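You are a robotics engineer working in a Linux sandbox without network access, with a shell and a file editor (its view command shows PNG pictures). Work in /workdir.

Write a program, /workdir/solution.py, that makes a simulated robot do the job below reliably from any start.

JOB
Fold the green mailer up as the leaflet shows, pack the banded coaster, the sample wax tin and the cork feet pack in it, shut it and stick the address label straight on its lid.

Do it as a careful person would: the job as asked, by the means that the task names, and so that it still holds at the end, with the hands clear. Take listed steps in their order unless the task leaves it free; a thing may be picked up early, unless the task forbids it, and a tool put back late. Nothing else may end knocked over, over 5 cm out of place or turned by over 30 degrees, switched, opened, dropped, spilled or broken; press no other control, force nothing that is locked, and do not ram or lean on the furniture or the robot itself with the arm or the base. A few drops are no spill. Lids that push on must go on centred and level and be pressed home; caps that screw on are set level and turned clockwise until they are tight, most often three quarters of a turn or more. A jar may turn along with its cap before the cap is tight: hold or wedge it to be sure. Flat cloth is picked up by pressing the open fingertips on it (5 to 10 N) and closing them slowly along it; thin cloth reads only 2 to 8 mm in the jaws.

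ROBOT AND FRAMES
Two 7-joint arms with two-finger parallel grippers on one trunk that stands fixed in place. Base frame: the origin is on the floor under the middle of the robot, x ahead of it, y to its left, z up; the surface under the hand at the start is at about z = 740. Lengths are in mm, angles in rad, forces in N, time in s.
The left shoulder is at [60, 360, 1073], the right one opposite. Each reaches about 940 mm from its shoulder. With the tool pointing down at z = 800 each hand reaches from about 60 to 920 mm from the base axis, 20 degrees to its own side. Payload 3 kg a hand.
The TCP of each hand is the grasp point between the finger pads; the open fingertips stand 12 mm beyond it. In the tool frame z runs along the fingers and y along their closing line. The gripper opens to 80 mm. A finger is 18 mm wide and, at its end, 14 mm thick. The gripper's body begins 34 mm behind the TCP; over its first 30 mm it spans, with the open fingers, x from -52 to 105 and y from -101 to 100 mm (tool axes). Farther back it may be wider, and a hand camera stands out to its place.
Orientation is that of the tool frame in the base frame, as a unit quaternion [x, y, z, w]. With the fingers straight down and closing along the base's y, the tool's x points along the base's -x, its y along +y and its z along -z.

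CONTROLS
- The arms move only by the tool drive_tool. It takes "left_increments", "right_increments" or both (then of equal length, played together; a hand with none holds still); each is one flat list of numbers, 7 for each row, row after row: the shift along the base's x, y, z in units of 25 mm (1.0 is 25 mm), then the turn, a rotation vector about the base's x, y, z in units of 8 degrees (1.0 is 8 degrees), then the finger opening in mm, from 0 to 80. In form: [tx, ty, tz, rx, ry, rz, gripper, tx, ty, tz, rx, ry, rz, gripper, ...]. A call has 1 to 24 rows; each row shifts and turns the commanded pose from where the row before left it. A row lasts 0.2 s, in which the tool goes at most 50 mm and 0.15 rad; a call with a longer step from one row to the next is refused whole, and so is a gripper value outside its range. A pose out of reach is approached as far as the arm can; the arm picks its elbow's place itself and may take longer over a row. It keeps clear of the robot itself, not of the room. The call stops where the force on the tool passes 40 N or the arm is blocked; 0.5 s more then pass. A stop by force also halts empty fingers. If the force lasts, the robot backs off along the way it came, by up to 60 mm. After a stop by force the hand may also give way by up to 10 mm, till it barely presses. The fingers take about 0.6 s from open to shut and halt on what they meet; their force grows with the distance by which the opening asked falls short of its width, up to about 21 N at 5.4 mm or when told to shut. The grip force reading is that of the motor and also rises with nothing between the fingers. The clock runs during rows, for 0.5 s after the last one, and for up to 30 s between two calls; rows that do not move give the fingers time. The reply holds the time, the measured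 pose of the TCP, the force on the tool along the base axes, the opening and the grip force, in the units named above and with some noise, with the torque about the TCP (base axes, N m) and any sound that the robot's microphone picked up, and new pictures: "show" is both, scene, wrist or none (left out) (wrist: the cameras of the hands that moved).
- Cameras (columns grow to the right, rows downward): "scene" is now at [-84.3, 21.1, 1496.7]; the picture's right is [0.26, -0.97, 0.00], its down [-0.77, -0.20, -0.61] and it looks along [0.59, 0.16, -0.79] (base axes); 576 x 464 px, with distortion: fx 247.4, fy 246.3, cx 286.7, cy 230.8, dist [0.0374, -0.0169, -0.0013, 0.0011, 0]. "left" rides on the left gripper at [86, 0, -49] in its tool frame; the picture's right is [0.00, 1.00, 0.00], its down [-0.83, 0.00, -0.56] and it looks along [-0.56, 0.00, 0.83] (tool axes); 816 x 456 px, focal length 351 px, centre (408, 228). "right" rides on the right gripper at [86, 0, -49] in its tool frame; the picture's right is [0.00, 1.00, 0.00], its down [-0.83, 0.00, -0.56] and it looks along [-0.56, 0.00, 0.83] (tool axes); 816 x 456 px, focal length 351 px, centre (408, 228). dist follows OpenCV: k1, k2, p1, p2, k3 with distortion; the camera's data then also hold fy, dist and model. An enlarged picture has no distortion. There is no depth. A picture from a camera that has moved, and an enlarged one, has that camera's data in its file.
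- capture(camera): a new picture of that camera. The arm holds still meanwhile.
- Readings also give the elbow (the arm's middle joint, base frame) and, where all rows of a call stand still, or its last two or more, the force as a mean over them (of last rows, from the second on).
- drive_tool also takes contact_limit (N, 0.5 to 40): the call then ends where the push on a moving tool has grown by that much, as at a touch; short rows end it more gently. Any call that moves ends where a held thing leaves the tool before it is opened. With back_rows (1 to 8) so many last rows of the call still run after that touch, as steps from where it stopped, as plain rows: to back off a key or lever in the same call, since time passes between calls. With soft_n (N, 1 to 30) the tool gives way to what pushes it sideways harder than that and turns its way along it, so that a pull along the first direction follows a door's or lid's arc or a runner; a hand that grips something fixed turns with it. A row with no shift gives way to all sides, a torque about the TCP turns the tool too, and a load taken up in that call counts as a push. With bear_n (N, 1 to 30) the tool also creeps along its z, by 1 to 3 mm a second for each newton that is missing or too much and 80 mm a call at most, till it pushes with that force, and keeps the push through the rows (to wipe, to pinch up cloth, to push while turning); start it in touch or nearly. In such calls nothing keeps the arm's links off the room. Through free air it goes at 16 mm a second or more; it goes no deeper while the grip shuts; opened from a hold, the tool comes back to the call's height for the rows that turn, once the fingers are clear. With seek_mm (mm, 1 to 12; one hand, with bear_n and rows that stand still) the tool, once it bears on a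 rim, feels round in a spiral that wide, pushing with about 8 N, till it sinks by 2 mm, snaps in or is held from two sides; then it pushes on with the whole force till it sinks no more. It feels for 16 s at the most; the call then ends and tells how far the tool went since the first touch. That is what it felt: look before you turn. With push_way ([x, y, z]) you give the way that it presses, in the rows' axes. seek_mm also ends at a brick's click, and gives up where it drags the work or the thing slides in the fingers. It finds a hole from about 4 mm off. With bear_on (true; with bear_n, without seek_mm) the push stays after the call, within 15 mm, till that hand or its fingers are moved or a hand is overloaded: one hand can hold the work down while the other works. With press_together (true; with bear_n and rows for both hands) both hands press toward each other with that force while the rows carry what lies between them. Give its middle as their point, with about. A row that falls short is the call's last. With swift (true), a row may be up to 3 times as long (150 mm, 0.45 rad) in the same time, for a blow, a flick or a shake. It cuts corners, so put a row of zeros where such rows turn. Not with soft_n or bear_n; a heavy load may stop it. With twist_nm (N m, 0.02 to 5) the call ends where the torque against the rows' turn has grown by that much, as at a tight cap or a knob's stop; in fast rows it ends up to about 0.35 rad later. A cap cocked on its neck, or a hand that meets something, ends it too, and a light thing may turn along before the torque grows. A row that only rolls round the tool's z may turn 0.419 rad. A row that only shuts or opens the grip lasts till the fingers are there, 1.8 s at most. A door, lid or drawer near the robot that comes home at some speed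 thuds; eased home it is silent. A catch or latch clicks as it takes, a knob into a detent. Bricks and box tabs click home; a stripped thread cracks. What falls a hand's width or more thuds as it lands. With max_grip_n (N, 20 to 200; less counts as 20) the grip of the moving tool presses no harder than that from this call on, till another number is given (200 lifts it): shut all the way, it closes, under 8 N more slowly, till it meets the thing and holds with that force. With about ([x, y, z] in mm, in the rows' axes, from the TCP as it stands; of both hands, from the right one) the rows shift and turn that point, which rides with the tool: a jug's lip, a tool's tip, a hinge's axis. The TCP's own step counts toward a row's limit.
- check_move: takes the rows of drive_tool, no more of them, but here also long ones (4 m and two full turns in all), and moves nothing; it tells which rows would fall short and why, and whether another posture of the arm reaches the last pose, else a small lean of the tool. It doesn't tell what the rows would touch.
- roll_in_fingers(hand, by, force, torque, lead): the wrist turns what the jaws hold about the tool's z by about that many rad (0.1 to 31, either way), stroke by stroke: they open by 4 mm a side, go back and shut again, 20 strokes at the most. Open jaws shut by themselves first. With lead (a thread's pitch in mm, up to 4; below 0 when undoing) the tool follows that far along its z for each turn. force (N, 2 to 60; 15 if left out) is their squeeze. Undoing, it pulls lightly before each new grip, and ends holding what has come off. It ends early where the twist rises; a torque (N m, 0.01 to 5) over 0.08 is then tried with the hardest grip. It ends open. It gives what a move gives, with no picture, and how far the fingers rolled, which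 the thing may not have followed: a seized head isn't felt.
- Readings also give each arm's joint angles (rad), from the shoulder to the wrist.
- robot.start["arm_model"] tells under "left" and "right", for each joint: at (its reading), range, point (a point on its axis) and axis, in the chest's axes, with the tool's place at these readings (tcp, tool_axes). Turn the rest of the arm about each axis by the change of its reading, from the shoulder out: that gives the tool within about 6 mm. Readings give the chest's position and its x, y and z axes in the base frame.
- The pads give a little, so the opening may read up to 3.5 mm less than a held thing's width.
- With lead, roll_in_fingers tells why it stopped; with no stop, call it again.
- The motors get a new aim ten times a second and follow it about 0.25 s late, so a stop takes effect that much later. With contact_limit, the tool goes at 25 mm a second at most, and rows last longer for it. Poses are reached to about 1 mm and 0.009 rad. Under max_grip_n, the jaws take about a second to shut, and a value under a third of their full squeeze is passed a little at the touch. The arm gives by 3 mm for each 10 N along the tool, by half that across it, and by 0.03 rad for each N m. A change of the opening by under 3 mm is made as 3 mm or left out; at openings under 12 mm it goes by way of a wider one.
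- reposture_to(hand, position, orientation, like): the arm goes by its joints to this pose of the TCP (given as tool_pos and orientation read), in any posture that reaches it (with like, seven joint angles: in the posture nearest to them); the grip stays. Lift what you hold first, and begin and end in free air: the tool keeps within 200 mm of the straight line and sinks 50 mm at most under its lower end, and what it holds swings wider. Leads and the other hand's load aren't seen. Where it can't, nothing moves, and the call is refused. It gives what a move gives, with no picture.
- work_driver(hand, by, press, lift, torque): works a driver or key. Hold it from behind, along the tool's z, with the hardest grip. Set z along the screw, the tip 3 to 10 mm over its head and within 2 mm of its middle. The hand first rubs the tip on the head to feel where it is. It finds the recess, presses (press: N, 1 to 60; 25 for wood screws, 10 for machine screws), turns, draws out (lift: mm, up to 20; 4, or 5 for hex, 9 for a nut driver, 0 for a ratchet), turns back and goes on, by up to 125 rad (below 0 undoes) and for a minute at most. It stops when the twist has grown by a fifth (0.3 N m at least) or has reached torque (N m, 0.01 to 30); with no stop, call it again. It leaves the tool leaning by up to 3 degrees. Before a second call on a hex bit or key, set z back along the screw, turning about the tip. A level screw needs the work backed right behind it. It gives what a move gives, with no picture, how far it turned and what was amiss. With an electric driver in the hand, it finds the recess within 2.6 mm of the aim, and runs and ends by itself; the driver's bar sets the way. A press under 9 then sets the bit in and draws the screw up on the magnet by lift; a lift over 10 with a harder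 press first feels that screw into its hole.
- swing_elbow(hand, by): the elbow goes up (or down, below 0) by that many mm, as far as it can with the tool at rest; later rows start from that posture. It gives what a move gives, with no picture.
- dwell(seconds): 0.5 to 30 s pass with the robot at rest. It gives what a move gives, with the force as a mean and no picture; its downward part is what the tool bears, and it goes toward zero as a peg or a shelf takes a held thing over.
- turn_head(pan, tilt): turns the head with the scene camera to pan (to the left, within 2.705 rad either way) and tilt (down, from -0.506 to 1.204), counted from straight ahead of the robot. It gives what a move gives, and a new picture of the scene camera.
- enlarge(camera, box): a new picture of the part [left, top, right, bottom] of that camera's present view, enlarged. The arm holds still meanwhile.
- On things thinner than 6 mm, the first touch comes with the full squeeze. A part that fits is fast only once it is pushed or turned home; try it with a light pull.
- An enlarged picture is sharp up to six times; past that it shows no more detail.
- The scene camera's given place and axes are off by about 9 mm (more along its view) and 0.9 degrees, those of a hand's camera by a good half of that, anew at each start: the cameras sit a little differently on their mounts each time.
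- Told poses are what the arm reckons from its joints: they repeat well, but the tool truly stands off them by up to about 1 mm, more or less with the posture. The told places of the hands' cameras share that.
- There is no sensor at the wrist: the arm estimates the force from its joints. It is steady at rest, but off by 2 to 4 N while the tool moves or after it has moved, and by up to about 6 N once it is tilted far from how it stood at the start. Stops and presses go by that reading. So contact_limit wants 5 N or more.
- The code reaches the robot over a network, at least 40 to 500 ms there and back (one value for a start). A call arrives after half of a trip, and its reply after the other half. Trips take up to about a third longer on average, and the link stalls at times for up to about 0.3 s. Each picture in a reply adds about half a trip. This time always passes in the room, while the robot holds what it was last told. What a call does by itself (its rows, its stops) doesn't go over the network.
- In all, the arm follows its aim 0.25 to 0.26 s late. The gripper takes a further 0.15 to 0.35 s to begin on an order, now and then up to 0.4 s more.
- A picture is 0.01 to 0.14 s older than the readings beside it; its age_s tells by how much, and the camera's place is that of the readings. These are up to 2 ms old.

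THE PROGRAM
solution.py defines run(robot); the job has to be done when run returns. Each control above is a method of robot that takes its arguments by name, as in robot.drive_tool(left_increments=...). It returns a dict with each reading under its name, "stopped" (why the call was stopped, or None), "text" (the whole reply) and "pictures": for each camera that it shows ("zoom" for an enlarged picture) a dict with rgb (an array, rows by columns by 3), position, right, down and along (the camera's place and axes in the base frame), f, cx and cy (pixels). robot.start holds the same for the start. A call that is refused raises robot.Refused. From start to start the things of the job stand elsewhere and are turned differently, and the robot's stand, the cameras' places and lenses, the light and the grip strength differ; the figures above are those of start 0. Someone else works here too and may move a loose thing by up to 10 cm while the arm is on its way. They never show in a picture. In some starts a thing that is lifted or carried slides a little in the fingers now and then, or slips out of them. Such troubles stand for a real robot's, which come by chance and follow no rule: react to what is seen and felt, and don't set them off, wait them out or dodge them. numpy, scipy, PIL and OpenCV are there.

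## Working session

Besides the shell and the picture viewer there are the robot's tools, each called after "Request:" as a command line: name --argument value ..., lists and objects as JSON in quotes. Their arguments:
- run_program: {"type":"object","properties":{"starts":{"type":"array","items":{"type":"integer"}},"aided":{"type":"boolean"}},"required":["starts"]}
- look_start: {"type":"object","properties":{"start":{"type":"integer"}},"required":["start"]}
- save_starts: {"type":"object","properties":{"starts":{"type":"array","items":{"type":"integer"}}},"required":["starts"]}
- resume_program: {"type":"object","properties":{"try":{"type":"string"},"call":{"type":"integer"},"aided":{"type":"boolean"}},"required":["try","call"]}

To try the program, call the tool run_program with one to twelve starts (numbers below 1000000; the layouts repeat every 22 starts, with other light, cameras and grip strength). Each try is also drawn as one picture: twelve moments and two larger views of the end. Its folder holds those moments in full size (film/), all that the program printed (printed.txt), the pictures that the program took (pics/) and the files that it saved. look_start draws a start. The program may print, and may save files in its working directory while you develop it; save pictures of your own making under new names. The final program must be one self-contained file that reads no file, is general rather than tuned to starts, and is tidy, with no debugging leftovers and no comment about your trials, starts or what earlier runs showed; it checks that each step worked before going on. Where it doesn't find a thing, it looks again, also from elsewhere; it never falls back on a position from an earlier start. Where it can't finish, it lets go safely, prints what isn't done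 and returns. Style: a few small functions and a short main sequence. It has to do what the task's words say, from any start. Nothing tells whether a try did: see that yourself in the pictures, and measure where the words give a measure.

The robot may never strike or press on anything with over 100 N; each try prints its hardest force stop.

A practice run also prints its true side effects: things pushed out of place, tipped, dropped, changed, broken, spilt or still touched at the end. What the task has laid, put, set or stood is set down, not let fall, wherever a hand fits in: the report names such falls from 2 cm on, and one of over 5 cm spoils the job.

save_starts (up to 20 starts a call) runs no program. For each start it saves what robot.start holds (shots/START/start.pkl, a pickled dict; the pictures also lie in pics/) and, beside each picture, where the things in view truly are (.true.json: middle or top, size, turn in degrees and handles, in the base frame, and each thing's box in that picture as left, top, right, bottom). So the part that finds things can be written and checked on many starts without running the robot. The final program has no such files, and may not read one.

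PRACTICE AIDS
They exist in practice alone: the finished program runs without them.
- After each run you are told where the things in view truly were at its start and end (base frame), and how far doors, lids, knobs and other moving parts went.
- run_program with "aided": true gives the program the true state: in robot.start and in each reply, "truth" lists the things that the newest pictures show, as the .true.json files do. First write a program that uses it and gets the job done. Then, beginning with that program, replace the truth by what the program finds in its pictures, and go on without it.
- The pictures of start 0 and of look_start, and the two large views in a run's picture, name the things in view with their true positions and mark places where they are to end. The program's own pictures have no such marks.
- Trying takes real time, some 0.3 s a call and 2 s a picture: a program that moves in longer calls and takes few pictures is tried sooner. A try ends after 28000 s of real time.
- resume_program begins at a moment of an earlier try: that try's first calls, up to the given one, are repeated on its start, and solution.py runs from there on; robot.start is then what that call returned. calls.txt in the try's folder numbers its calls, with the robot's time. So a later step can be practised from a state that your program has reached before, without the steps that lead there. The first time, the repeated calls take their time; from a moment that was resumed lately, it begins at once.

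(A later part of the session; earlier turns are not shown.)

```bash
cd /workdir; cat src/b_model.py
```

```text
# ---------------------------------------------------------------- shapes

# Each panel of the blank with its parent and its outline, which begins and ends on its crease.
SPINE = {
    'base': (None, [(103.2, -63.8), (103.2, 63.8)]),
    'front': ('base', [(-100.5, -63.8), (-100.5, -130.2), (-10.5, -130.2), (-6, -121.5)]),
    'back': ('base', [(100.5, 63.8), (100.5, 131.7)]),
    'lid': ('back', [(92.3, 131.7), (92.3, 256.1)]),
    'tuck': ('lid', [(87.5, 256.1), (87.5, 298), (80, 312), (66, 317.5)])}
EAR = [(99.8, 67.5), (157, 67.5), (159.8, 70.5), (159.8, 113), (135, 126), (99.8, 128.5)]
FLAPS = {
    'front_ear': ('front', [(u, -v) for u, v in EAR[::-1]]),
    'back_ear': ('back', EAR),
    'outer': ('base', [(103.2, -65.5), (170.2, -65.5), (170.2, 65.5), (103.2, 65.5)]),
    'top': ('outer', [(170.2, -61.5), (177.2, -61.5), (177.2, 61.5), (170.2, 61.5)]),
    'inner': ('top', [(177.2, -61.5), (242.3, -58.5), (243.2, -40), (242, 0), (243.2, 40), (242.3, 58.5),
                      (177.2, 61.5)]),
    'wing': ('lid', [(92.2, 134), (105, 137), (120, 146), (135, 163), (150, 188), (150, 229), (92.2, 250)])}


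def mirrored(outline):
    return [(-u, v) for u, v in outline[::-1]]


def part(name, side):
    return name, side * (name in FLAPS)


PANELS = {(name, 0): ((parent, 0), half + mirrored(half)) for name, (parent, half) in SPINE.items()}
PANELS.update({(name, side): (part(parent, side), outline if side == RIGHT else mirrored(outline))
               for side in HAND for name, (parent, outline) in FLAPS.items()})
CREASES = list(PANELS)[1:]


def mailer_faces(box, angles):
    """Both faces of each panel, counterclockwise as seen from outside the card."""
    moves, faces = {}, []
    for key, (parent, outline) in PANELS.items():
        points = np.c_[outline, [1.45] * len(outline)]
        turn, shift = moves.get(parent, (box.turn, box.origin))
        spin = rot(points[0] - points[-1], angles.get(key, 0))
        turn, shift = moves[key] = turn @ spin, shift + turn @ (points[0] - spin @ points[0])
        points = points @ turn.T + shift
        faces += [points + 1.45 * turn[:, 2], points[::-1] - 1.45 * turn[:, 2]]
    return faces


def block(width, depth, half_height, lift=0):
    corners = vec((1, -1, 0), (1, 1, 0), (-1, 1, 0), (-1, -1, 0)) * (width / 2, depth / 2, 0) + (0, 0, lift)
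    low, high = corners - (0, 0, half_height), corners + (0, 0, half_height)
    return [high] + [vec(low[k - 1], low[k], high[k], high[k - 1]) for k in range(4)]


def disc(radius):
    return [radius * vec(*[(cos(angle), sin(angle), 0) for angle in range(0, 360, 15)])]


Look = namedtuple('Look', 'image layers height size blur swing least')
LOOKS = {
    'coaster': Look('dark', [(1, block(60, 80, 8)), (0, block(12, 95, 41.5, 49.5))], 8, 62, 15, 45, 0.55),
    'tin': Look('gleam', [(0.6, disc(22.3)), (-0.5, disc(19.5))], 16, 30, 4.5, 0, 0.42),
    'cork': Look('red', [(1, block(36, 70, 8))], 8, 50, 20, 90, 0.55),
    'label': Look('white', [(1, block(76, 114, 0))], 75, 78, 20, 45, 0.7)}


# ---------------------------------------------------------------- pictures

WOOD = vec(156, 126, 88)


class View:
    """A picture; errors holds each camera's shift (mm) and turn (degrees) off its told place."""

    def __init__(self, picture, camera, errors):
        self.camera, self.errors, self.focus = camera, errors, picture['f']
        self.position, self.middle = vec(*picture['position']), vec(picture['cx'], picture['cy'])
        self.axes = np.column_stack([picture['right'], picture['down'], picture['along']])
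        rgb = cv2.GaussianBlur(picture['rgb'].astype(np.float32), (0, 0), 0.8) + 6
        table = (rgb[..., 0] > 1.05 * rgb[..., 1]) & (rgb[..., 0] > 1.4 * rgb[..., 2])
        if table.mean() > 0.05:
            rgb *= WOOD / np.median(rgb[table], axis=0)
        red, green, blue = rgb.transpose(2, 0, 1)
        tint, warmth = np.log(green / red), np.log(red / blue)
        self.level = green - red
        self.gleam = np.log(blue / WOOD[2])
        self.green = (tint > 0.2) & (green > blue + 2)
        self.wood = (abs(tint + 0.25) < 0.17) & (warmth > 0.36)
        self.red = (tint < -0.62) & (red > 70)
        self.dark = (warmth < 0.3) & (red < 85) & ~self.green
        self.white = (blue > 125) & ~self.green

    def spill(self, faces):
        """How much green card (mm2) shows outside the faces."""
        scale, mask = self.focus / self.local(faces[0][0])[2], self.silhouette(faces)
        green = cv2.morphologyEx(np.uint8(self.green), cv2.MORPH_OPEN, np.ones((3, 3)))
        pieces = cv2.connectedComponents(green)[1]
        outside = cv2.dilate(mask, np.ones((2 * int(4 * scale) + 1,) * 2)) == 0
        return (np.isin(pieces, pieces[mask & green > 0]) & outside).sum() / scale ** 2

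    def local(self, points):
        error = self.errors[self.camera]
        turn = self.axes @ Rotation.from_rotvec(error[3:], degrees=True).as_matrix()
        return (points - self.position - self.axes @ error[:3]) @ turn

    def flatten(self, local):
        return self.middle + self.focus * local[..., :2] / np.maximum(local[..., 2:], 5)

    def project(self, points):
        return self.flatten(self.local(points))

    def shows(self, face):
        corners = self.local(face)
        return corners[:, 2].min() > 15 and np.cross(corners, np.roll(corners, -1, 0)).sum(0) @ corners[0] < 0

    def silhouette(self, faces):
        mask = np.zeros(self.level.shape, np.uint8)
        for face in filter(self.shows, faces):
            cv2.fillPoly(mask, [np.int32(self.project(face) * 8)], 1, shift=3)
        return mask

    @staticmethod
    def sample(image, pixels):
        return cv2.remap(image.astype(np.float32), pixels.astype(np.float32), None, cv2.INTER_LINEAR)

    def edges(self, faces, reach):
        """Where green meets wood near the outline of the faces.

        Gives the points of the outline as blends of the corners, and for each its pixel and normal.
        """
        corners, blends, first = np.vstack(faces), [], 0
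        for face in faces:
            for k in range(len(face) * self.shows(face)):
                count = int(np.linalg.norm(face[k] - face[k - 1]) / 6)
                blends += [(first + (k - 1) % len(face), first + k, (n + 0.5) / count) for n in range(count)]
            first += len(face)
        start, end, share = np.array(blends + [(0, 1, 0)]).T
        blends = np.zeros((len(share), len(corners)))
        blends[range(len(share)), start.astype(int)], blends[range(len(share)), end.astype(int)] = 1 - share, share
        local, flat = self.local(blends @ corners), self.project(corners)
        pixels, scale = self.flatten(local), self.focus / np.maximum(local[:, 2:], 15)
        normals = (flat[end.astype(int)] - flat[start.astype(int)])[:, ::-1] * (-1, 1)
        normals /= np.linalg.norm(normals, axis=1, keepdims=True) + 1e-6
        steps = np.arange(-reach - 4, reach + 4.1, 0.5)
        lines = pixels[:, None] + (normals * scale)[:, None] * steps[:, None]
        covered = self.sample(self.silhouette(faces), lines)
        level, green, wood = (self.sample(image, lines) for image in (self.level, self.green, self.wood))
        drop = (level[:, :-4] - level[:, 4:])[:, 6:-6]
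        best = (drop * green[:, 2:-14] * wood[:, 14:-2] / (1 + (steps[8:-8] / reach) ** 2)).argmax(1) + 8
        rows = np.arange(len(best))[:, None]
        near = best[:, None] + np.arange(-6, 7)
        profile = level[rows, near]
        inside = np.clip((profile - profile[:, -1:]) / np.maximum(profile[:, :1] - profile[:, -1:], 1), 0, 1)
        offset = steps[best] + 0.5 * (inside.sum(1) - 6.5)
        good = (green[rows, near[:, :1]] * wood[rows, near[:, -1:]] > 0.5).all(1) \
            & (covered[:, (steps > 3) & (steps < 5)].max(1) < 0.5) & (covered[:, steps == -3][:, 0] > 0.5)
        return blends[good], (pixels + normals * scale * offset[:, None])[good], (normals / scale)[good]


def fit_mailer(views, box, angles, calibrate=False):
    """The place and the crease angles, and the cameras' errors if asked, that put the outline on the edges."""
    errors = views[0].errors
    guess = np.r_[box.origin[:2], box.yaw, [angles[key] for key in CREASES]]
    spread = np.r_[10, 10, 3, [0.01 if calibrate else 2 if angles[key] else 0.4 for key in CREASES]]
    if calibrate:
        guess = np.r_[guess, np.zeros(18)]
        spread = np.r_[spread, 3, 3, 6, 0.3, 0.3, 0.3, [1.5, 1.5, 4, 0.15, 0.15, 0.15] * 2]

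    def faces(numbers):
        if calibrate:
            errors.update(zip(('scene', 'left', 'right'), numbers[-18:].reshape(3, 6)))
        return mailer_faces(Frame.flat(*numbers[:3]), dict(zip(CREASES, numbers[3:])))

    def misses(numbers):
        corners = np.vstack(faces(numbers))
        return np.concatenate([((view.project(blends @ corners) - pixels) * normals).sum(1)
                               for view, (blends, pixels, normals) in zip(views, edges)])

    numbers = guess.copy()
    for reach in (14, 10, 6, 4, 3, 2):
        edges = [view.edges(faces(numbers), reach) for view in views]
        miss = misses(numbers)
        rates = np.column_stack([(misses(numbers + step) - miss) / 0.01 for step in 0.01 * np.diag(spread)])
        change = np.zeros(len(numbers))
        for _ in range(6):
            weights = 1 / (1 + ((miss + rates @ change) / (0.25 * reach)) ** 2)
            normal = (rates.T * weights) @ rates + np.eye(len(numbers))
            change = -np.linalg.solve(normal, (rates.T * weights) @ miss + (numbers - guess) / spread)
        numbers = numbers + change * spread
    faces(numbers)
    doubt = np.sqrt(np.diag(np.linalg.inv(normal))) * spread
    return Frame.flat(*numbers[:3]), dict(zip(CREASES, numbers[3:])), doubt, edges, misses(numbers)


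def search(view, image, layers, place, turns, reach, size, step, blur):
    """The place near a given one where a thing's drawing matches the image best, both cast on its plane.

    The drawing is made of layers: (shade, faces in the thing's frame).
    """
    def contrast(picture):
        return picture - cv2.GaussianBlur(picture, (0, 0), blur / step)

    inner, outer = int(size / step), int((size + reach) / step)
    grid = np.dstack([*np.mgrid[-outer:outer + 1, -outer:outer + 1] * step, np.zeros((2 * outer + 1,) * 2)])
    plan, eye = contrast(view.sample(image, view.project(place.at(grid)))), place.local(view.position)
    plan[::2] += 0.02  # a faint grain keeps blank parts from matching by chance
    found = []
    for turn in turns:
        drawing = np.zeros((6 * inner + 3,) * 2, np.float32)
        for shade, faces in layers:
            for face in faces:
                rays = face @ rot(UP, turn).T - eye
                cast = eye - rays * eye[2] / np.minimum(rays[:, 2:], -20)
                cv2.fillPoly(drawing, [np.int32(np.round(3 * (cast[:, 1::-1] / step + inner) + 1))], shade)
        pattern = contrast(cv2.resize(drawing, (2 * inner + 1,) * 2, interpolation=cv2.INTER_AREA))
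        _, score, _, (column, row) = cv2.minMaxLoc(cv2.matchTemplate(plan, pattern, cv2.TM_CCOEFF_NORMED))
        found.append((score, turn, grid[row + inner, column + inner]))
    score, turn, shift = max(found, key=lambda item: item[0])
    return place.moved(shift, turn), score


def spot(view, name, place, reach, swing):
    """Where a loose thing is in a picture, and how well it matches (up to 1)."""
    look = LOOKS[name]

    def match(guess, reach, step, notch):
        turns = notch * np.arange(-(swing // notch), swing // notch + 1)
        return search(view, getattr(view, look.image), look.layers, guess, turns, reach, look.size, step, look.blur)

    tall = look.layers[-1][1][0][0, 2]
    count = int(reach * tall / np.linalg.norm(view.position - place.origin) / 10) + 1
    tiles = (np.arange(count) * 2 + 1) * reach / count - reach
    place, score = max((match(place.moved((u, v, 0)), reach / count + 3, 1.5, 9) for u in tiles for v in tiles),
                       key=lambda item: item[1])
    for step, notch in ((1.5, 4), (1, 1.5), (0.7, 0.5)):
        swing = min(swing, 4 * notch)
        place, score = match(place, 10 * step, step, notch)
    return place, score
```

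```bash
cd /workdir; cat src/c_steps.py
```

```text
# ---------------------------------------------------------------- front and back wall

BACK_CREASE = vec(0, 63.8, 1.45)
LID_CREASE = vec(0, 63.8, 69.35)


def edge_pose(box, tilt, push, dip=87, height=0.8, opening=70):
    """The near fingertip against the blank's front edge, with the base tilted about its back crease."""
    edge = BACK_CREASE - (194 - push) * along(tilt) + (45, 0, height)
    return box.tip(edge + opening / 2 * along(dip - 90), along(dip), OUT, opening)


def wall_pose(box, tilt, dip, slide=0, height=0, opening=0):
    """The grip on the front wall, with the base tilted about its back crease."""
    crease = BACK_CREASE - 127.6 * along(tilt) + (45, slide, height)
    return box.pose(crease - 57 * along(dip), along(dip), OUT, opening)


def roll_poses(box):
    return [edge_pose(box, 0, 0), wall_pose(box, 45, 58), wall_pose(box, 137, 115, -35), wall_pose(box, 0, 121)]


def pin_pose(box, height):
    """The other hand's shut fingers over the lid, leaning out of the way."""
    if box.side == LEFT:
        return box.on(RIGHT).tip((-30, 156, 9 + height), lean(40), (-1, 0, 0), 0)
    return box.on(LEFT).tip((0, 150, 9 + height), rot(UP, -45) @ along(120), (-1, -1, 0), 0)


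def feel_edge(rig, box, pushes, dip, height, give, **options):
    """Push on till the edge springs the finger open; gives how far that took."""
    for push in pushes:
        rig.go(box.side, [edge_pose(box, 0, push, dip, height)], 3, **options)
        if rig.width(box.side) > 70 + give:
            return push
    raise Snag('the front edge was not felt')


def seize_front(rig, box):
    """Lever the front edge off the table, once to set the crease and once to get a finger under it."""
    side = box.side
    rig.enter(-side, [pin_pose(box, 11), pin_pose(box, 0)])
    rig.enter(side, [edge_pose(box, 0, -6, height=20)] + roll_poses(box))
    rig.together({-side: [pin_pose(box, 0)], side: [edge_pose(box, 0, -6)]}, 4)
    rig.press(-side, 27, STILL * 3, bear_on=True)
    rig.press(side, 6, STILL * 3)
    push = first = feel_edge(rig, box, np.arange(1, 12, 1.2), 87, 0.8, 0.75, bear_n=6, push_way=list(DOWN)) + 1
    for tilt in (1.5, 5, 11, 18, 26, 34):
        rig.go(side, [edge_pose(box, tilt, push)], 8)
        if rig.width(side) < 70.12:
            break
        push += np.clip((71.1 - rig.width(side)) * 2, -0.5, 1.5)
    rig.go(side, [edge_pose(box, tilt - 4, push - 6), edge_pose(box, tilt - 6, -25)], 11)
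    rig.aim[side] = rig.pose(side)
    rig.go(side, [edge_pose(box, 0, -16, 72, 25)], 20)
    rig.go(side, [edge_pose(box, 0, -14, 72, 4)], 8)
    push = feel_edge(rig, box, first + np.arange(-1, 12, 1.5), 72, 4, 0.5)
    arc = (5, 0.5, 72), (12, 1.5, 70), (20, 3, 64), (28, 5, 58), (36, 8, 56), (42, 12, 56)
    rig.go(side, [edge_pose(box, tilt, push + more, dip, 4) for tilt, more, dip in arc], 8)
    rig.go(side, [edge_pose(box, 42, push + 12, 56, 4, 40), wall_pose(box, 47, 58, opening=40)], 5)
    grip_card(rig, side)


def grip_card(rig, side):
    rig.go(side, [fingers(0)])
    if not 1.2 < rig.width(side) < 4.5:
        raise Snag('the %s hand has missed the card' % HAND[side])
    rig.holding[side] = True


def roll_over(rig, box):
    """Swing the base over the back wall and back again, then overbend the front wall."""
    side, slide = box.side, -35
    rig.go(side, [wall_pose(box, 60, 66, 2), wall_pose(box, 75, 80, 2)], 11)
    position = pin_pose(box, 60)[0] + box.on(-side).axes @ (40, 12, 0)
    rig.go(-side, [(position, None, None), (position + box.on(-side).axes @ (70, 0, 120), None, None)])
    rig.park(-side)
    rig.go(side, [wall_pose(box, 78, 97, slide, 1)], 11)
    rig.press(side, 10)
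    over = (90, 101), (102, 106), (114, 111), (126, 115)
    rig.press(side, 10, [wall_pose(box, tilt, dip, slide) for tilt, dip in over], 6)
    for _ in range(3):
        position, tool = rig.aim[side] = rig.pose(side)
        crease = box.local(position + 57 * tool[:, 2])
        tilt = 180 - np.degrees(np.arcsin(min(1, (crease[2] - 1) / 127.6)))
        slide = crease[1] - 63.8 + 127.6 * cos(tilt)
        if tilt > 134:
            break
        rig.press(side, 10, [wall_pose(box, 137, 115, slide)] + STILL * 3, 6)
    rig.press(side, 10, STILL * 20)
    rig.aim[side] = rig.pose(side)
    back = ((122, 112, slide, 3), (105, 100, slide, 6), (90, 85, slide / 2, 8), (75, 78, 0, 6),
            (55, 80, 0, 3), (35, 85, 0, 2), (15, 90, 0, 0), (0, 90, 0, -1))
    rig.go(side, [wall_pose(box, *point) for point in back], 11)
    rig.go(side, [wall_pose(box, 0, 121, 0, -1)] + STILL * 20, 8)
    rig.go(side, [wall_pose(box, 0, 100), wall_pose(box, 0, 72), fingers(56)] + STILL, 15)
    rig.go(side, [box.pose((45, -63.8, 0) - 150 * along(72), along(72), OUT)], 15)


def raise_walls(rig, eyes):
    box = eyes.box.on(RIGHT if rig.cost(RIGHT, roll_poses(eyes.box)) < 8 else LEFT)
    seize_front(rig, box)
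    roll_over(rig, box)
    rig.park(box.side)
    eyes.locate(front=67, back=64)


# ---------------------------------------------------------------- side walls

def hold_pose(box, angle, opening=0, height=0, u=64):
    """The grip on the front wall, which stands at this angle."""
    return box.pose((u, -63.8, 1.45) - (50 + height) * along(angle), along(angle), OUT, opening)


def hold_front(rig, box, angle, u=64):
    way = [hold_pose(box, angle, 50, height, u) for height in (90, 0)]
    rig.enter(box.side, way)
    rig.go(box.side, way[1:], 20)
    grip_card(rig, box.side)


def free_front(rig, box, angle, u=64):
    rig.go(box.side, [fingers(opening) for opening in (7, 12, 18, 26, 36)])
    rig.go(box.side, [hold_pose(box, angle, 36, 90, u)], 20)


def ear_pose(box, end, wall, angle, reach, outward, backward, turn, height=0):
    """The shut fingers behind an ear of the back (end 1) or front (end -1) wall."""
    up, inward = vec(0, end * cos(wall), sin(wall)), vec(0, -end * sin(wall), cos(wall))
    ear = vec(cos(angle), 0, 0) + inward * sin(angle)
    behind = vec(sin(angle), 0, 0) - inward * cos(angle)
    z = -unit(vec(np.tan(np.radians(outward)), np.tan(np.radians(backward)), 1))
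    point = (99.8, end * 63.8, 1.45) + (39 - 3 * end) * up + reach * ear + (14.5 + end / 2) * behind
    return box.tip(point - height * z, z, (cos(turn), -sin(turn), 0), 0)


def crease_ear(rig, side, way, back):
    rig.go(side, way, 12)
    rig.wait(4)
    rig.go(side, back, 20)


def crease_ears(rig, box):
    """Overbend both ears of this side, so that they stay about square."""
    def front(angle, reach=45, height=0):
        return ear_pose(box, -1, 88, angle, reach, 20, 0, 30, height)

    def back(angle, reach=44, outward=20, backward=-10, turn=70, wall=72, height=0):
        return ear_pose(box, 1, wall, angle, reach, outward, backward, turn, height)

    side, behind = box.side, back(-25, 52, 27, -15, 0, 66)
    fore = [front(-12, 38)] + [front(angle) for angle in (15, 40, 65, 90, 115, 135, 149)]
    around = [box.pose((195, 10, 130), lean(27), OUT, 0)]
    around += [(behind[0] + box.axes @ shift, *behind[1:]) for shift in ((42, 0, 50), (38, 0, 0), (20, 0, 0))]
    aft = [back(0, 52, 27, -15, 0), back(30, 52, 27, -15, 10), back(60, 50, 22, -12, 35), back(90, 48, 20, -10, 55),
           back(120, turn=60), back(145), back(160), back(174)]
    rig.enter(side, [front(-12, 38, 100)] + fore + around + aft)
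    crease_ear(rig, side, fore, [front(120), front(90), front(65), front(65, height=70)])
    rig.go(side, around[:3])
    crease_ear(rig, side, around[3:] + aft, [back(150), back(130, 42), back(115, 42, height=25), back(100, height=80)])


def inner_pose(box, u, z, outward, opening):
    """The inner fingertip at (u, z); it keeps to the front of a flap that points at the leaflet."""
    shy = np.interp(u, (130, 210), (0, 27)) * np.interp(box.yaw, (-75, -65), (0, box.side == RIGHT))
    point = vec(u, -5 - shy, z) + (opening / 2 + 7) * lean(outward - 90)
    return box.tip(point, lean(outward), FRONT, opening)


def flap_pose(box, angle, outward, under=14, into=1.5):
    """The shut fingers under the free edge of the side flap, which is raised by this angle."""
    flap = lean(-90 - angle)
    edge = (103.2, 0, 1.45) + 139 * flap + 1.45 * lean(-angle)
    point = edge + under * (lean(outward) if angle + outward < 90 else -flap) + (7 - into) * lean(outward - 90)
    return inner_pose(box, point[0], point[2], outward, 0)


def roll_poses_side(box):
    """The inner finger leads the inner wall over the ears and down."""
    arc = (25, 20, 40), (50, 20, 70), (75, 20, 70), (95, 15, 66), (115, 8, 58), (130, 0, 52)
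    return [inner_pose(box, 100 - 48 * sin(angle) + 5 * cos(angle), 72 + 48 * cos(angle) + 5 * sin(angle), *hand)
            for angle, *hand in arc]


def straddle_pose(box, opening, z, outward=0):
    """The fingers on both faces of the double wall."""
    return box.tip((104.7 - max(opening, 9.5) / 2, 0, z), lean(outward), FRONT, opening)


def tip_up(rig, box, angle, pivot, front):
    rig.go(-box.side, [hold_pose(box.tipped(angle * k / 3, pivot).on(-box.side), front) for k in (1, 2, 3)], 10)
    return box.tipped(angle, pivot)


def lift_flap(rig, box, tilt, pivot, front):
    """Get under the flap of the tipped box and raise it while the holder sets the box down."""
    side, tipped = box.side, box.tipped(tilt, pivot)
    stages = [(box.tipped(tilt * share, pivot), angle, outward + tilt * share) for share, angle, outward in
              ((1, 0, 12), (1, 12, 15), (0.75, 28, 15), (0.4, 46, 15), (0, 65, 15), (0, 76, 15), (0, 84, 15), (0, 91, 15))]
    poses = [flap_pose(frame, angle, outward, 16, 3) for frame, angle, outward in stages]
    beside = [flap_pose(tipped, 0, tilt + 8, -70, -10), flap_pose(tipped, 0, tilt + 8, 24, -12)]
    rig.enter(side, beside + poses + roll_poses_side(box))
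    rig.go(side, beside[1:], 20)
    for (frame, _, _), pose in zip(stages, poses):
        rig.together({side: [pose], -side: [hold_pose(frame.on(-side), front)]}, 8)


def roll_wall(rig, box):
    side = box.side
    rig.go(side, roll_poses_side(box), 10)
    rig.go(side, [straddle_pose(box, opening, max(29, opening - 4)) for opening in range(48, 19, -4)], 5)


def lock_wall(rig, box):
    """Pinch the double wall, rock it till its tabs find their slots, and press it home."""
    side = box.side
    rig.go(side, [straddle_pose(box, 14, 29, -3), straddle_pose(box, 7.5, 29, 2), straddle_pose(box, 7.5, 29, 8)],
           5, turn=0.04)
    rig.go(side, [straddle_pose(box, 7.5, 29, outward) for outward in (-6, 8, 0)], turn=0.06)
    rig.press(side, 29, STILL * 14)
    rig.press(side, 29, [fingers(14)] + STILL * 10)
    rig.go(side, [fingers(26)] + STILL + [box.tip((99, 0, 110), DOWN, FRONT, 26)], 15)


def ear_grip_pose(box, wall, opening=0, away=0):
    """The grip on the back ear, with the back wall at this angle."""
    point = (99.8, 63.8, 1.45) - 46 * along(180 - wall) - 44 * along(90 - wall)
    return box.pose(point - away * along(165 - wall), along(165 - wall), FRONT, opening)


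def span_pose(box, shift=0, height=0, tilt=16, opening=80):
    """Open fingers on the top edges of both ears of this side."""
    point = (106, 22 + shift, 59.5 + height) - (opening / 2 + 14) * along(-tilt)
    return box.tip(point, along(90 - tilt), OUT, opening)


def stand_walls(rig, eyes, side):
    """Bring front and back wall upright by their ears, and leave the other hand holding them so."""
    box = eyes.box.on(side)
    way = [ear_grip_pose(box, wall) for wall in (62, 72, 82, 91)]
    rig.enter(side, [ear_grip_pose(box, 62, 30, 70)] + way)
    rig.go(side, [ear_grip_pose(box, 62, 30)], 15)
    grip_card(rig, side)
    rig.press(side, 6, way[1:], 8)
    rig.press(side, 22, bear_on=True)
    box = eyes.locate(back=90).on(side)
    other = box.on(-side)
    rig.enter(-side, [span_pose(other, -30, 70), span_pose(other)])
    rig.go(-side, [span_pose(other, -30, 22)], 10)
    rig.go(-side, [span_pose(other, -12, 20), span_pose(other, -2, 12), span_pose(other, 0, 3)], 6)
    rig.press(-side, 22)
    rig.press(-side, 22, [span_pose(other, 0, 3, 7, 75)] + STILL * 4, 2, bear_on=True)
    rig.go(side, [fingers(22)] + STILL + [ear_grip_pose(box, 91, 22, 50), box.tip((170, -20, 170), lean(8), FRONT, 0)], 20)


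def prepare_side(rig, eyes, side, flap):
    """Crease the ears of this side, and its flap too if asked, while the other hand tips the box."""
    hold_front(rig, eyes.box.on(-side), 78)
    box = eyes.locate(front=78).on(side)
    crease_ears(rig, tip_up(rig, box, 22, -104.7 if flap else -172, 88))
    if flap:
        lift_flap(rig, box, 22, -104.7, 88)
        rig.wait(3)
        rig.go(side, [inner_pose(box, u, z, 15, 0) for u, z in ((135, 120), (180, 105), (215, 160))], 20)
    else:
        rig.rise(side)
        rig.go(-side, [hold_pose(box.on(-side), 88)], 10)
    rig.go(-side, [hold_pose(box.on(-side), 78)], 10)
    free_front(rig, box.on(-side), 78)
    rig.park(side)
    rig.park(-side)
    eyes.locate(side, front=67, front_ear=87, back_ear=87, outer=44 * flap)


def first_wall(rig, eyes, side):
    stand_walls(rig, eyes, side)
    box = eyes.locate(front=88, back=92).on(side)
    beside = [inner_pose(box, 242, 150, 8, 0), inner_pose(box, 238, 74, 8, 0)]
    way = [flap_pose(box, angle, min(15, angle / 4.5)) for angle in (40, 50, 65, 75, 82, 90)]
    rig.enter(side, beside + way + roll_poses_side(box), TABLE + 180)
    rig.go(side, beside[1:], 20)
    rig.go(side, way, 10)
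    rig.press(-side, 5, bear_on=True)
    box = eyes.locate(side, outer=90).on(side)
    roll_wall(rig, box)
    rig.aim[-side] = rig.pose(-side)
    rig.go(-side, [span_pose(box.on(-side), -6, 15), span_pose(box.on(-side), -20, 70)], 8)
    lock_wall(rig, box)
    rig.park(side)
    eyes.locate(side, front=87, back=88, front_ear=90, back_ear=90, top=90, inner=90)


def second_wall(rig, eyes, side):
    hold_front(rig, eyes.box.on(-side), 87)
    box = eyes.locate().on(side)
    tip_up(rig, box, 26, -104.7, 87)
    lift_flap(rig, box, 26, -104.7, 87)
    box = eyes.locate(side, outer=90).on(side)
    roll_wall(rig, box)
    lock_wall(rig, box)
    free_front(rig, box.on(-side), 87)
    rig.park(side)
    rig.park(-side)
    eyes.locate(side, front=89, back=90, front_ear=90, back_ear=90, top=90, inner=90)


# ---------------------------------------------------------------- packing

def pick_pose(rig, place, height, opening):
    """The way to take a thing from above, closing along its yaw, that suits the left arm best."""
    options = []
    for pitch in (0, 12, 24):
        for camera in (-1, 1):
            tool = place.turn @ axes(DOWN, vec(0, camera, 0)) @ rot(FRONT, pitch)
            pose = place.at((0, 0, height)), tool, opening
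            options.append((rig.cost(LEFT, [raised(pose, 200), pose]) + 0.2 * pitch + (tool[0, 0] > 0), pitch, pose))
        cost, pitch, pose = min(options, key=lambda option: option[0])
        if cost < 7 + 0.2 * pitch:
            break
    return pose, pitch


def pick(rig, eyes, name, height, width):
    """Take a thing with the left hand; gives the tool's axes in the thing's frame."""
    place = eyes.find(name)
    pose, _ = pick_pose(rig, place, height, min(80, width + 36))
    rig.enter(LEFT, [raised(pose, 70), pose])
    rig.go(LEFT, [pose], 20)
    rig.go(LEFT, [fingers(0)])
    if not width - 5 < rig.width(LEFT) < width + 3:
        raise Snag('the %s is not in the fingers' % name)
    rig.holding[LEFT] = True
    rig.go(LEFT, [raised(pose, 25, 0)], 10)
    rig.go(LEFT, [raised(pose, 180, 0)], 25)
    return place.turn.T @ pose[1]


def pack_coaster(rig, eyes):
    """Stand it on the floor, leaning, and let it down on one finger."""
    grip = pick(rig, eyes, 'coaster', 91, 12)
    box, foot = eyes.box, vec(52, 0, 2.9)
    pitch = np.degrees(np.arcsin(grip[2, 0]))

    def held(angle, height=0):
        point = foot + 87 * lean(180 - (90 - angle)) + 6 * lean(180 + angle) + (0, 0, height)
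        position, tool, _ = box.pose(point, lean(angle - 90), FRONT)
        return position, tool @ rot(FRONT, -pitch), 0

    def propped(angle, outward, depth):
        z = lean(-outward)
        return box.tip(foot + 95 * lean(90 + angle) + depth * z + 40 * lean(-90 - outward), z, FRONT, 80)

    lower = [propped(42, 18, 16), propped(36, 10, 16), propped(30, 4, 16), propped(24, 0, 15), propped(18, 0, 7)]
    away = lower[-1][0] - 10 * box.axes[:, 0], *lower[-1][1:]
    rig.enter(LEFT, [held(80, 180), held(66)] + lower, CLEAR + 60)
    rig.go(LEFT, [held(70, 40), held(66, 8)], 15)
    rig.go(LEFT, [held(66)], 4)
    rig.go(LEFT, [fingers(opening) for opening in (18, 26, 34, 42, 50, 58, 66, 74, 80)])
    rig.go(LEFT, lower + [away], 3)
    rig.go(LEFT, [raised(away, 150)], 20)


def pack_flat(rig, eyes, name, width, spot, outward):
    grip = pick(rig, eyes, name, 17, width)
    z = lean(outward)
    position, tool, _ = eyes.box.pose(spot + vec(0, 0, 2 + width / 2 * sin(abs(outward))) - 17 * z, z, FRONT)
    pose = position, tool @ rot(FRONT, -np.degrees(np.arcsin(grip[2, 0]))), 0
    rig.enter(LEFT, [raised(pose, 20), pose])
    rig.go(LEFT, [pose], 8)
    rig.go(LEFT, [fingers(width + 10)] + STILL + [raised(pose, 150, width + 10)], 20)


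# ---------------------------------------------------------------- the lid

def wing_pose(box, angle, reach, opening, away=0):
    """From the side: the front fingertip behind the lid's wing, which is folded by this angle."""
    point = vec(92.2 + reach * cos(angle) + 1.5 * sin(angle) + 4.5, 63.8 - reach * sin(angle) + 1.5 * cos(angle), 125)
    point[1] += opening / 2 + 14 * np.clip((105 - angle) / 30, 0, 1)
    return box.tip(point - away * lean(60), lean(60), (1, 0, -1), opening)


def crease_wing(rig, box):
    """Sweep the wing round against the lid and pinch it there, so that it stays square."""
    sweep = [wing_pose(box, *point) for point in
             ((-27, 46, 20), (0, 40, 20), (25, 40, 20), (50, 40, 40), (75, 38, 60), (100, 36, 70), (120, 34, 70))]
    pinch = [wing_pose(box, angle, -21 / cos(angle), 3 - 21 * sin(angle) / cos(angle)) for angle in (130, 140, 150)]
    rig.enter(box.side, sweep)
    rig.go(box.side, sweep[1:], 10)
    rig.go(box.side, pinch[:2] + [raised(pinch[2], 0, 9.5)] + STILL * 3, 6)
    rig.wait(4)
    rig.go(box.side, [sweep[-1], wing_pose(box, 90, 36, 70), wing_pose(box, 90, 36, 70, 60)], 15)


def tuck_pose(box, lid, tuck, opening=0, away=0):
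    """The grip on the tuck flap; lid is the lid's angle over the shut box."""
    point = LID_CREASE + (58, 0, 0) - 124.4 * along(lid) - (35 + away) * along(lid - tuck)
    return box.pose(point, along(lid - tuck), OUT, opening)


def crease_tuck(rig, box):
    bend = [tuck_pose(box, 90 + 2.5 * k, 17.5 * k) for k in range(1, 7)]
    rig.enter(box.side, [tuck_pose(box, 90, 0, 40, 100), tuck_pose(box, 90, 0, 40)] + bend)
    rig.go(box.side, [tuck_pose(box, 90, 0, 40)], 20)
    grip_card(rig, box.side)
    rig.go(box.side, bend, 12)
    rig.wait(2)
    rig.go(box.side, [tuck_pose(box, 98, 75), tuck_pose(box, 90, 55), fingers(50)] + STILL
           + [tuck_pose(box, 90, 55, 50, 90)], 20)


def vee_pose(box, lid, tuck, dip, depth, slack=0):
    """The crease between lid and tuck flap wedged this deep between the fingertips."""
    rear, fore = dip - lid, lid - tuck + 180 - dip
    back, front = (depth * sin(rear) + 1.45) / cos(rear) + slack, (depth * sin(fore) + 1.45) / cos(fore)
    point = LID_CREASE - 124.4 * along(lid) + depth * along(dip) + (back - front) / 2 * along(dip - 90)
    return box.tip(point, along(dip), OUT, min(80, back + front))


def shut_lid(rig, box):
    """Keep the tuck flap folded under while the lid swings down, then push the lid home."""
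    def over(shift, height, dip):
        return box.tip(LID_CREASE + (0, shift, 124.4 + height) + 37 * along(dip - 90), along(dip), OUT, 60)

    def push(lid, dip, opening):
        point = LID_CREASE - 90 * along(lid) + 1.5 * along(lid - 90) - opening / 2 * along(dip - 90)
        return box.tip(point, along(dip), OUT, opening)

    side = box.side
    near = [over(-40, 55, 90), over(-42, 20, 90), over(-45, 0, 98)]
    swing = [vee_pose(box, 90, 104, 110, 20, 6), vee_pose(box, 88, 114, 113, 27)]
    swing += [vee_pose(box, lid, 123, lid + 25, 31) for lid in np.linspace(86, 21, 8)]
    rig.enter(side, near + swing)
    rig.go(side, near, 12)
    rig.go(side, swing, 8)
    rig.go(side, [push(21, 62, swing[-1][2]), push(19, 76, 50), push(17, 90, 60)], 5)
    rig.go(side, [push(1, 90, 60)], 4)
    rig.press(side, 12)
    rig.go(side, [push(30, 90, 60)], 6)


def crease_lid(rig, eyes, side, tuck):
    """Crease this side's wing, and the tuck flap too if asked, while the other hand holds the box."""
    u = 52 if tuck else 75
    hold_front(rig, eyes.box.on(-side), 90, u)
    box = eyes.locate()
    if not tuck:
        x, y = box.origin[:2]
        box = Frame.flat(max(x, 405), min(max(y + 65, 70), eyes.find('coaster').origin[1] - 175), -93)
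        rig.go(-side, [hold_pose(box.on(-side), 90, u=u)], 15)
        eyes.box = box
        box = eyes.locate()
    box = box.on(side)
    crease_wing(rig, box)
    if tuck:
        crease_tuck(rig, box)
    rig.park(side)
    if tuck:
        x, y = box.origin[:2]
        box = eyes.box = Frame.flat(max(x, 470), max(y - 110, 20), -88)
        rig.go(-side, [hold_pose(box.on(-side), 90, u=u)], 15)
    rig.go(-side, [fingers(36)] + STILL)
    rig.go(-side, [box.on(-side).tip((u, v, z), DOWN, OUT) for v, z in ((-64, 73), (-124, 78))], 20)
    rig.park(-side)
    eyes.locate(side, wing=93, tuck=56 * tuck)


# ---------------------------------------------------------------- the label

def pinch_pose(frame, point, dip, opening, away=0):
    """From the left front, with the jaws closing on the faces of a sheet that dips along v."""
    skew = rot(along(dip - 90), -30)
    return frame.tip(point - away * skew @ along(dip), skew @ along(dip), skew @ OUT, opening)


def take_label(rig, eyes):
    label = eyes.find('label')

    def pinch(opening, away=0, height=0):
        return pinch_pose(label, vec(0, -45 + min(8, height / 6), 80 + height), 38, opening, away)

    rig.enter(LEFT, [pinch(36, 40), pinch(36)])
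    rig.go(LEFT, [pinch(36)], 10)
    rig.go(LEFT, [fingers(0)] + STILL)
    rig.go(LEFT, [pinch(0, 0, 15), pinch(0, 0, 50)], 6)
    rig.go(LEFT, [pinch(0, 0, 150)], 15)


def lay_label(rig, box):
    """Touch the far end down at the back of the lid, lay the rest toward the front and let go."""
    def held(slope, height=0, opening=0, back=0):
        chord = 102 - max(0, 46 - slope) ** 2 / 400
        return pinch_pose(box, (20, 57 - back, 69 + height) - chord * along(slope), 52, opening)

    def finger(height):
        return box.tip((35, 40, 69 + height), (-0.6, -0.3, -1), OUT, 0)

    rig.enter(LEFT, [held(59, 10), held(12)])
    rig.go(LEFT, [held(slope) for slope in (59, 54, 46, 36, 26, 18, 13)], 5)
    rig.enter(RIGHT, [finger(10)])
    rig.press(RIGHT, 6, bear_on=True)
    rig.go(LEFT, [held(13, 0, 6), held(13, 5, 16)] + STILL + [held(13, 5, 16, 35)], 3)
    rig.park(LEFT)
    rig.park(RIGHT)


def smooth_label(rig, box):
    def dab(v, height):
        return box.tip((20, v, 68 + height), DOWN, FRONT, 24)

    rig.enter(RIGHT, [dab(48, 10), dab(-48, 10)])
    for v in np.linspace(48, -48, 7):
        rig.aim[RIGHT] = rig.pose(RIGHT)
        rig.go(RIGHT, [raised(rig.aim[RIGHT] + (24,), 8), dab(v, 8), dab(v, 2)], 10)
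        rig.press(RIGHT, 8)
    rig.park(RIGHT)


def pack(rig, eyes):
    pack_coaster(rig, eyes)
    pack_flat(rig, eyes, 'tin', 44, (25, 0, 15), -6)
    pack_flat(rig, eyes, 'cork', 36, (-58, 0, 7), 12)
    rig.park(LEFT)
    eyes.locate()


def shut(rig, eyes):
    shut_lid(rig, eyes.box.on(RIGHT))
    rig.park(RIGHT)
    eyes.locate(lid=91, tuck=89)


def label(rig, eyes):
    take_label(rig, eyes)
    lay_label(rig, eyes.box)
    smooth_label(rig, eyes.locate())


STEPS = [(raise_walls,), (prepare_side, LEFT, False), (prepare_side, RIGHT, True), (first_wall, RIGHT),
         (second_wall, LEFT), (pack,), (crease_lid, LEFT, False), (crease_lid, RIGHT, True), (shut,), (label,)]


def run(robot):
    rig = Rig(robot)
    rig.park(LEFT)
    rig.park(RIGHT)
    eyes = Eyes(rig)
    for step, *details in STEPS:
        step(rig, eyes, *details)
```

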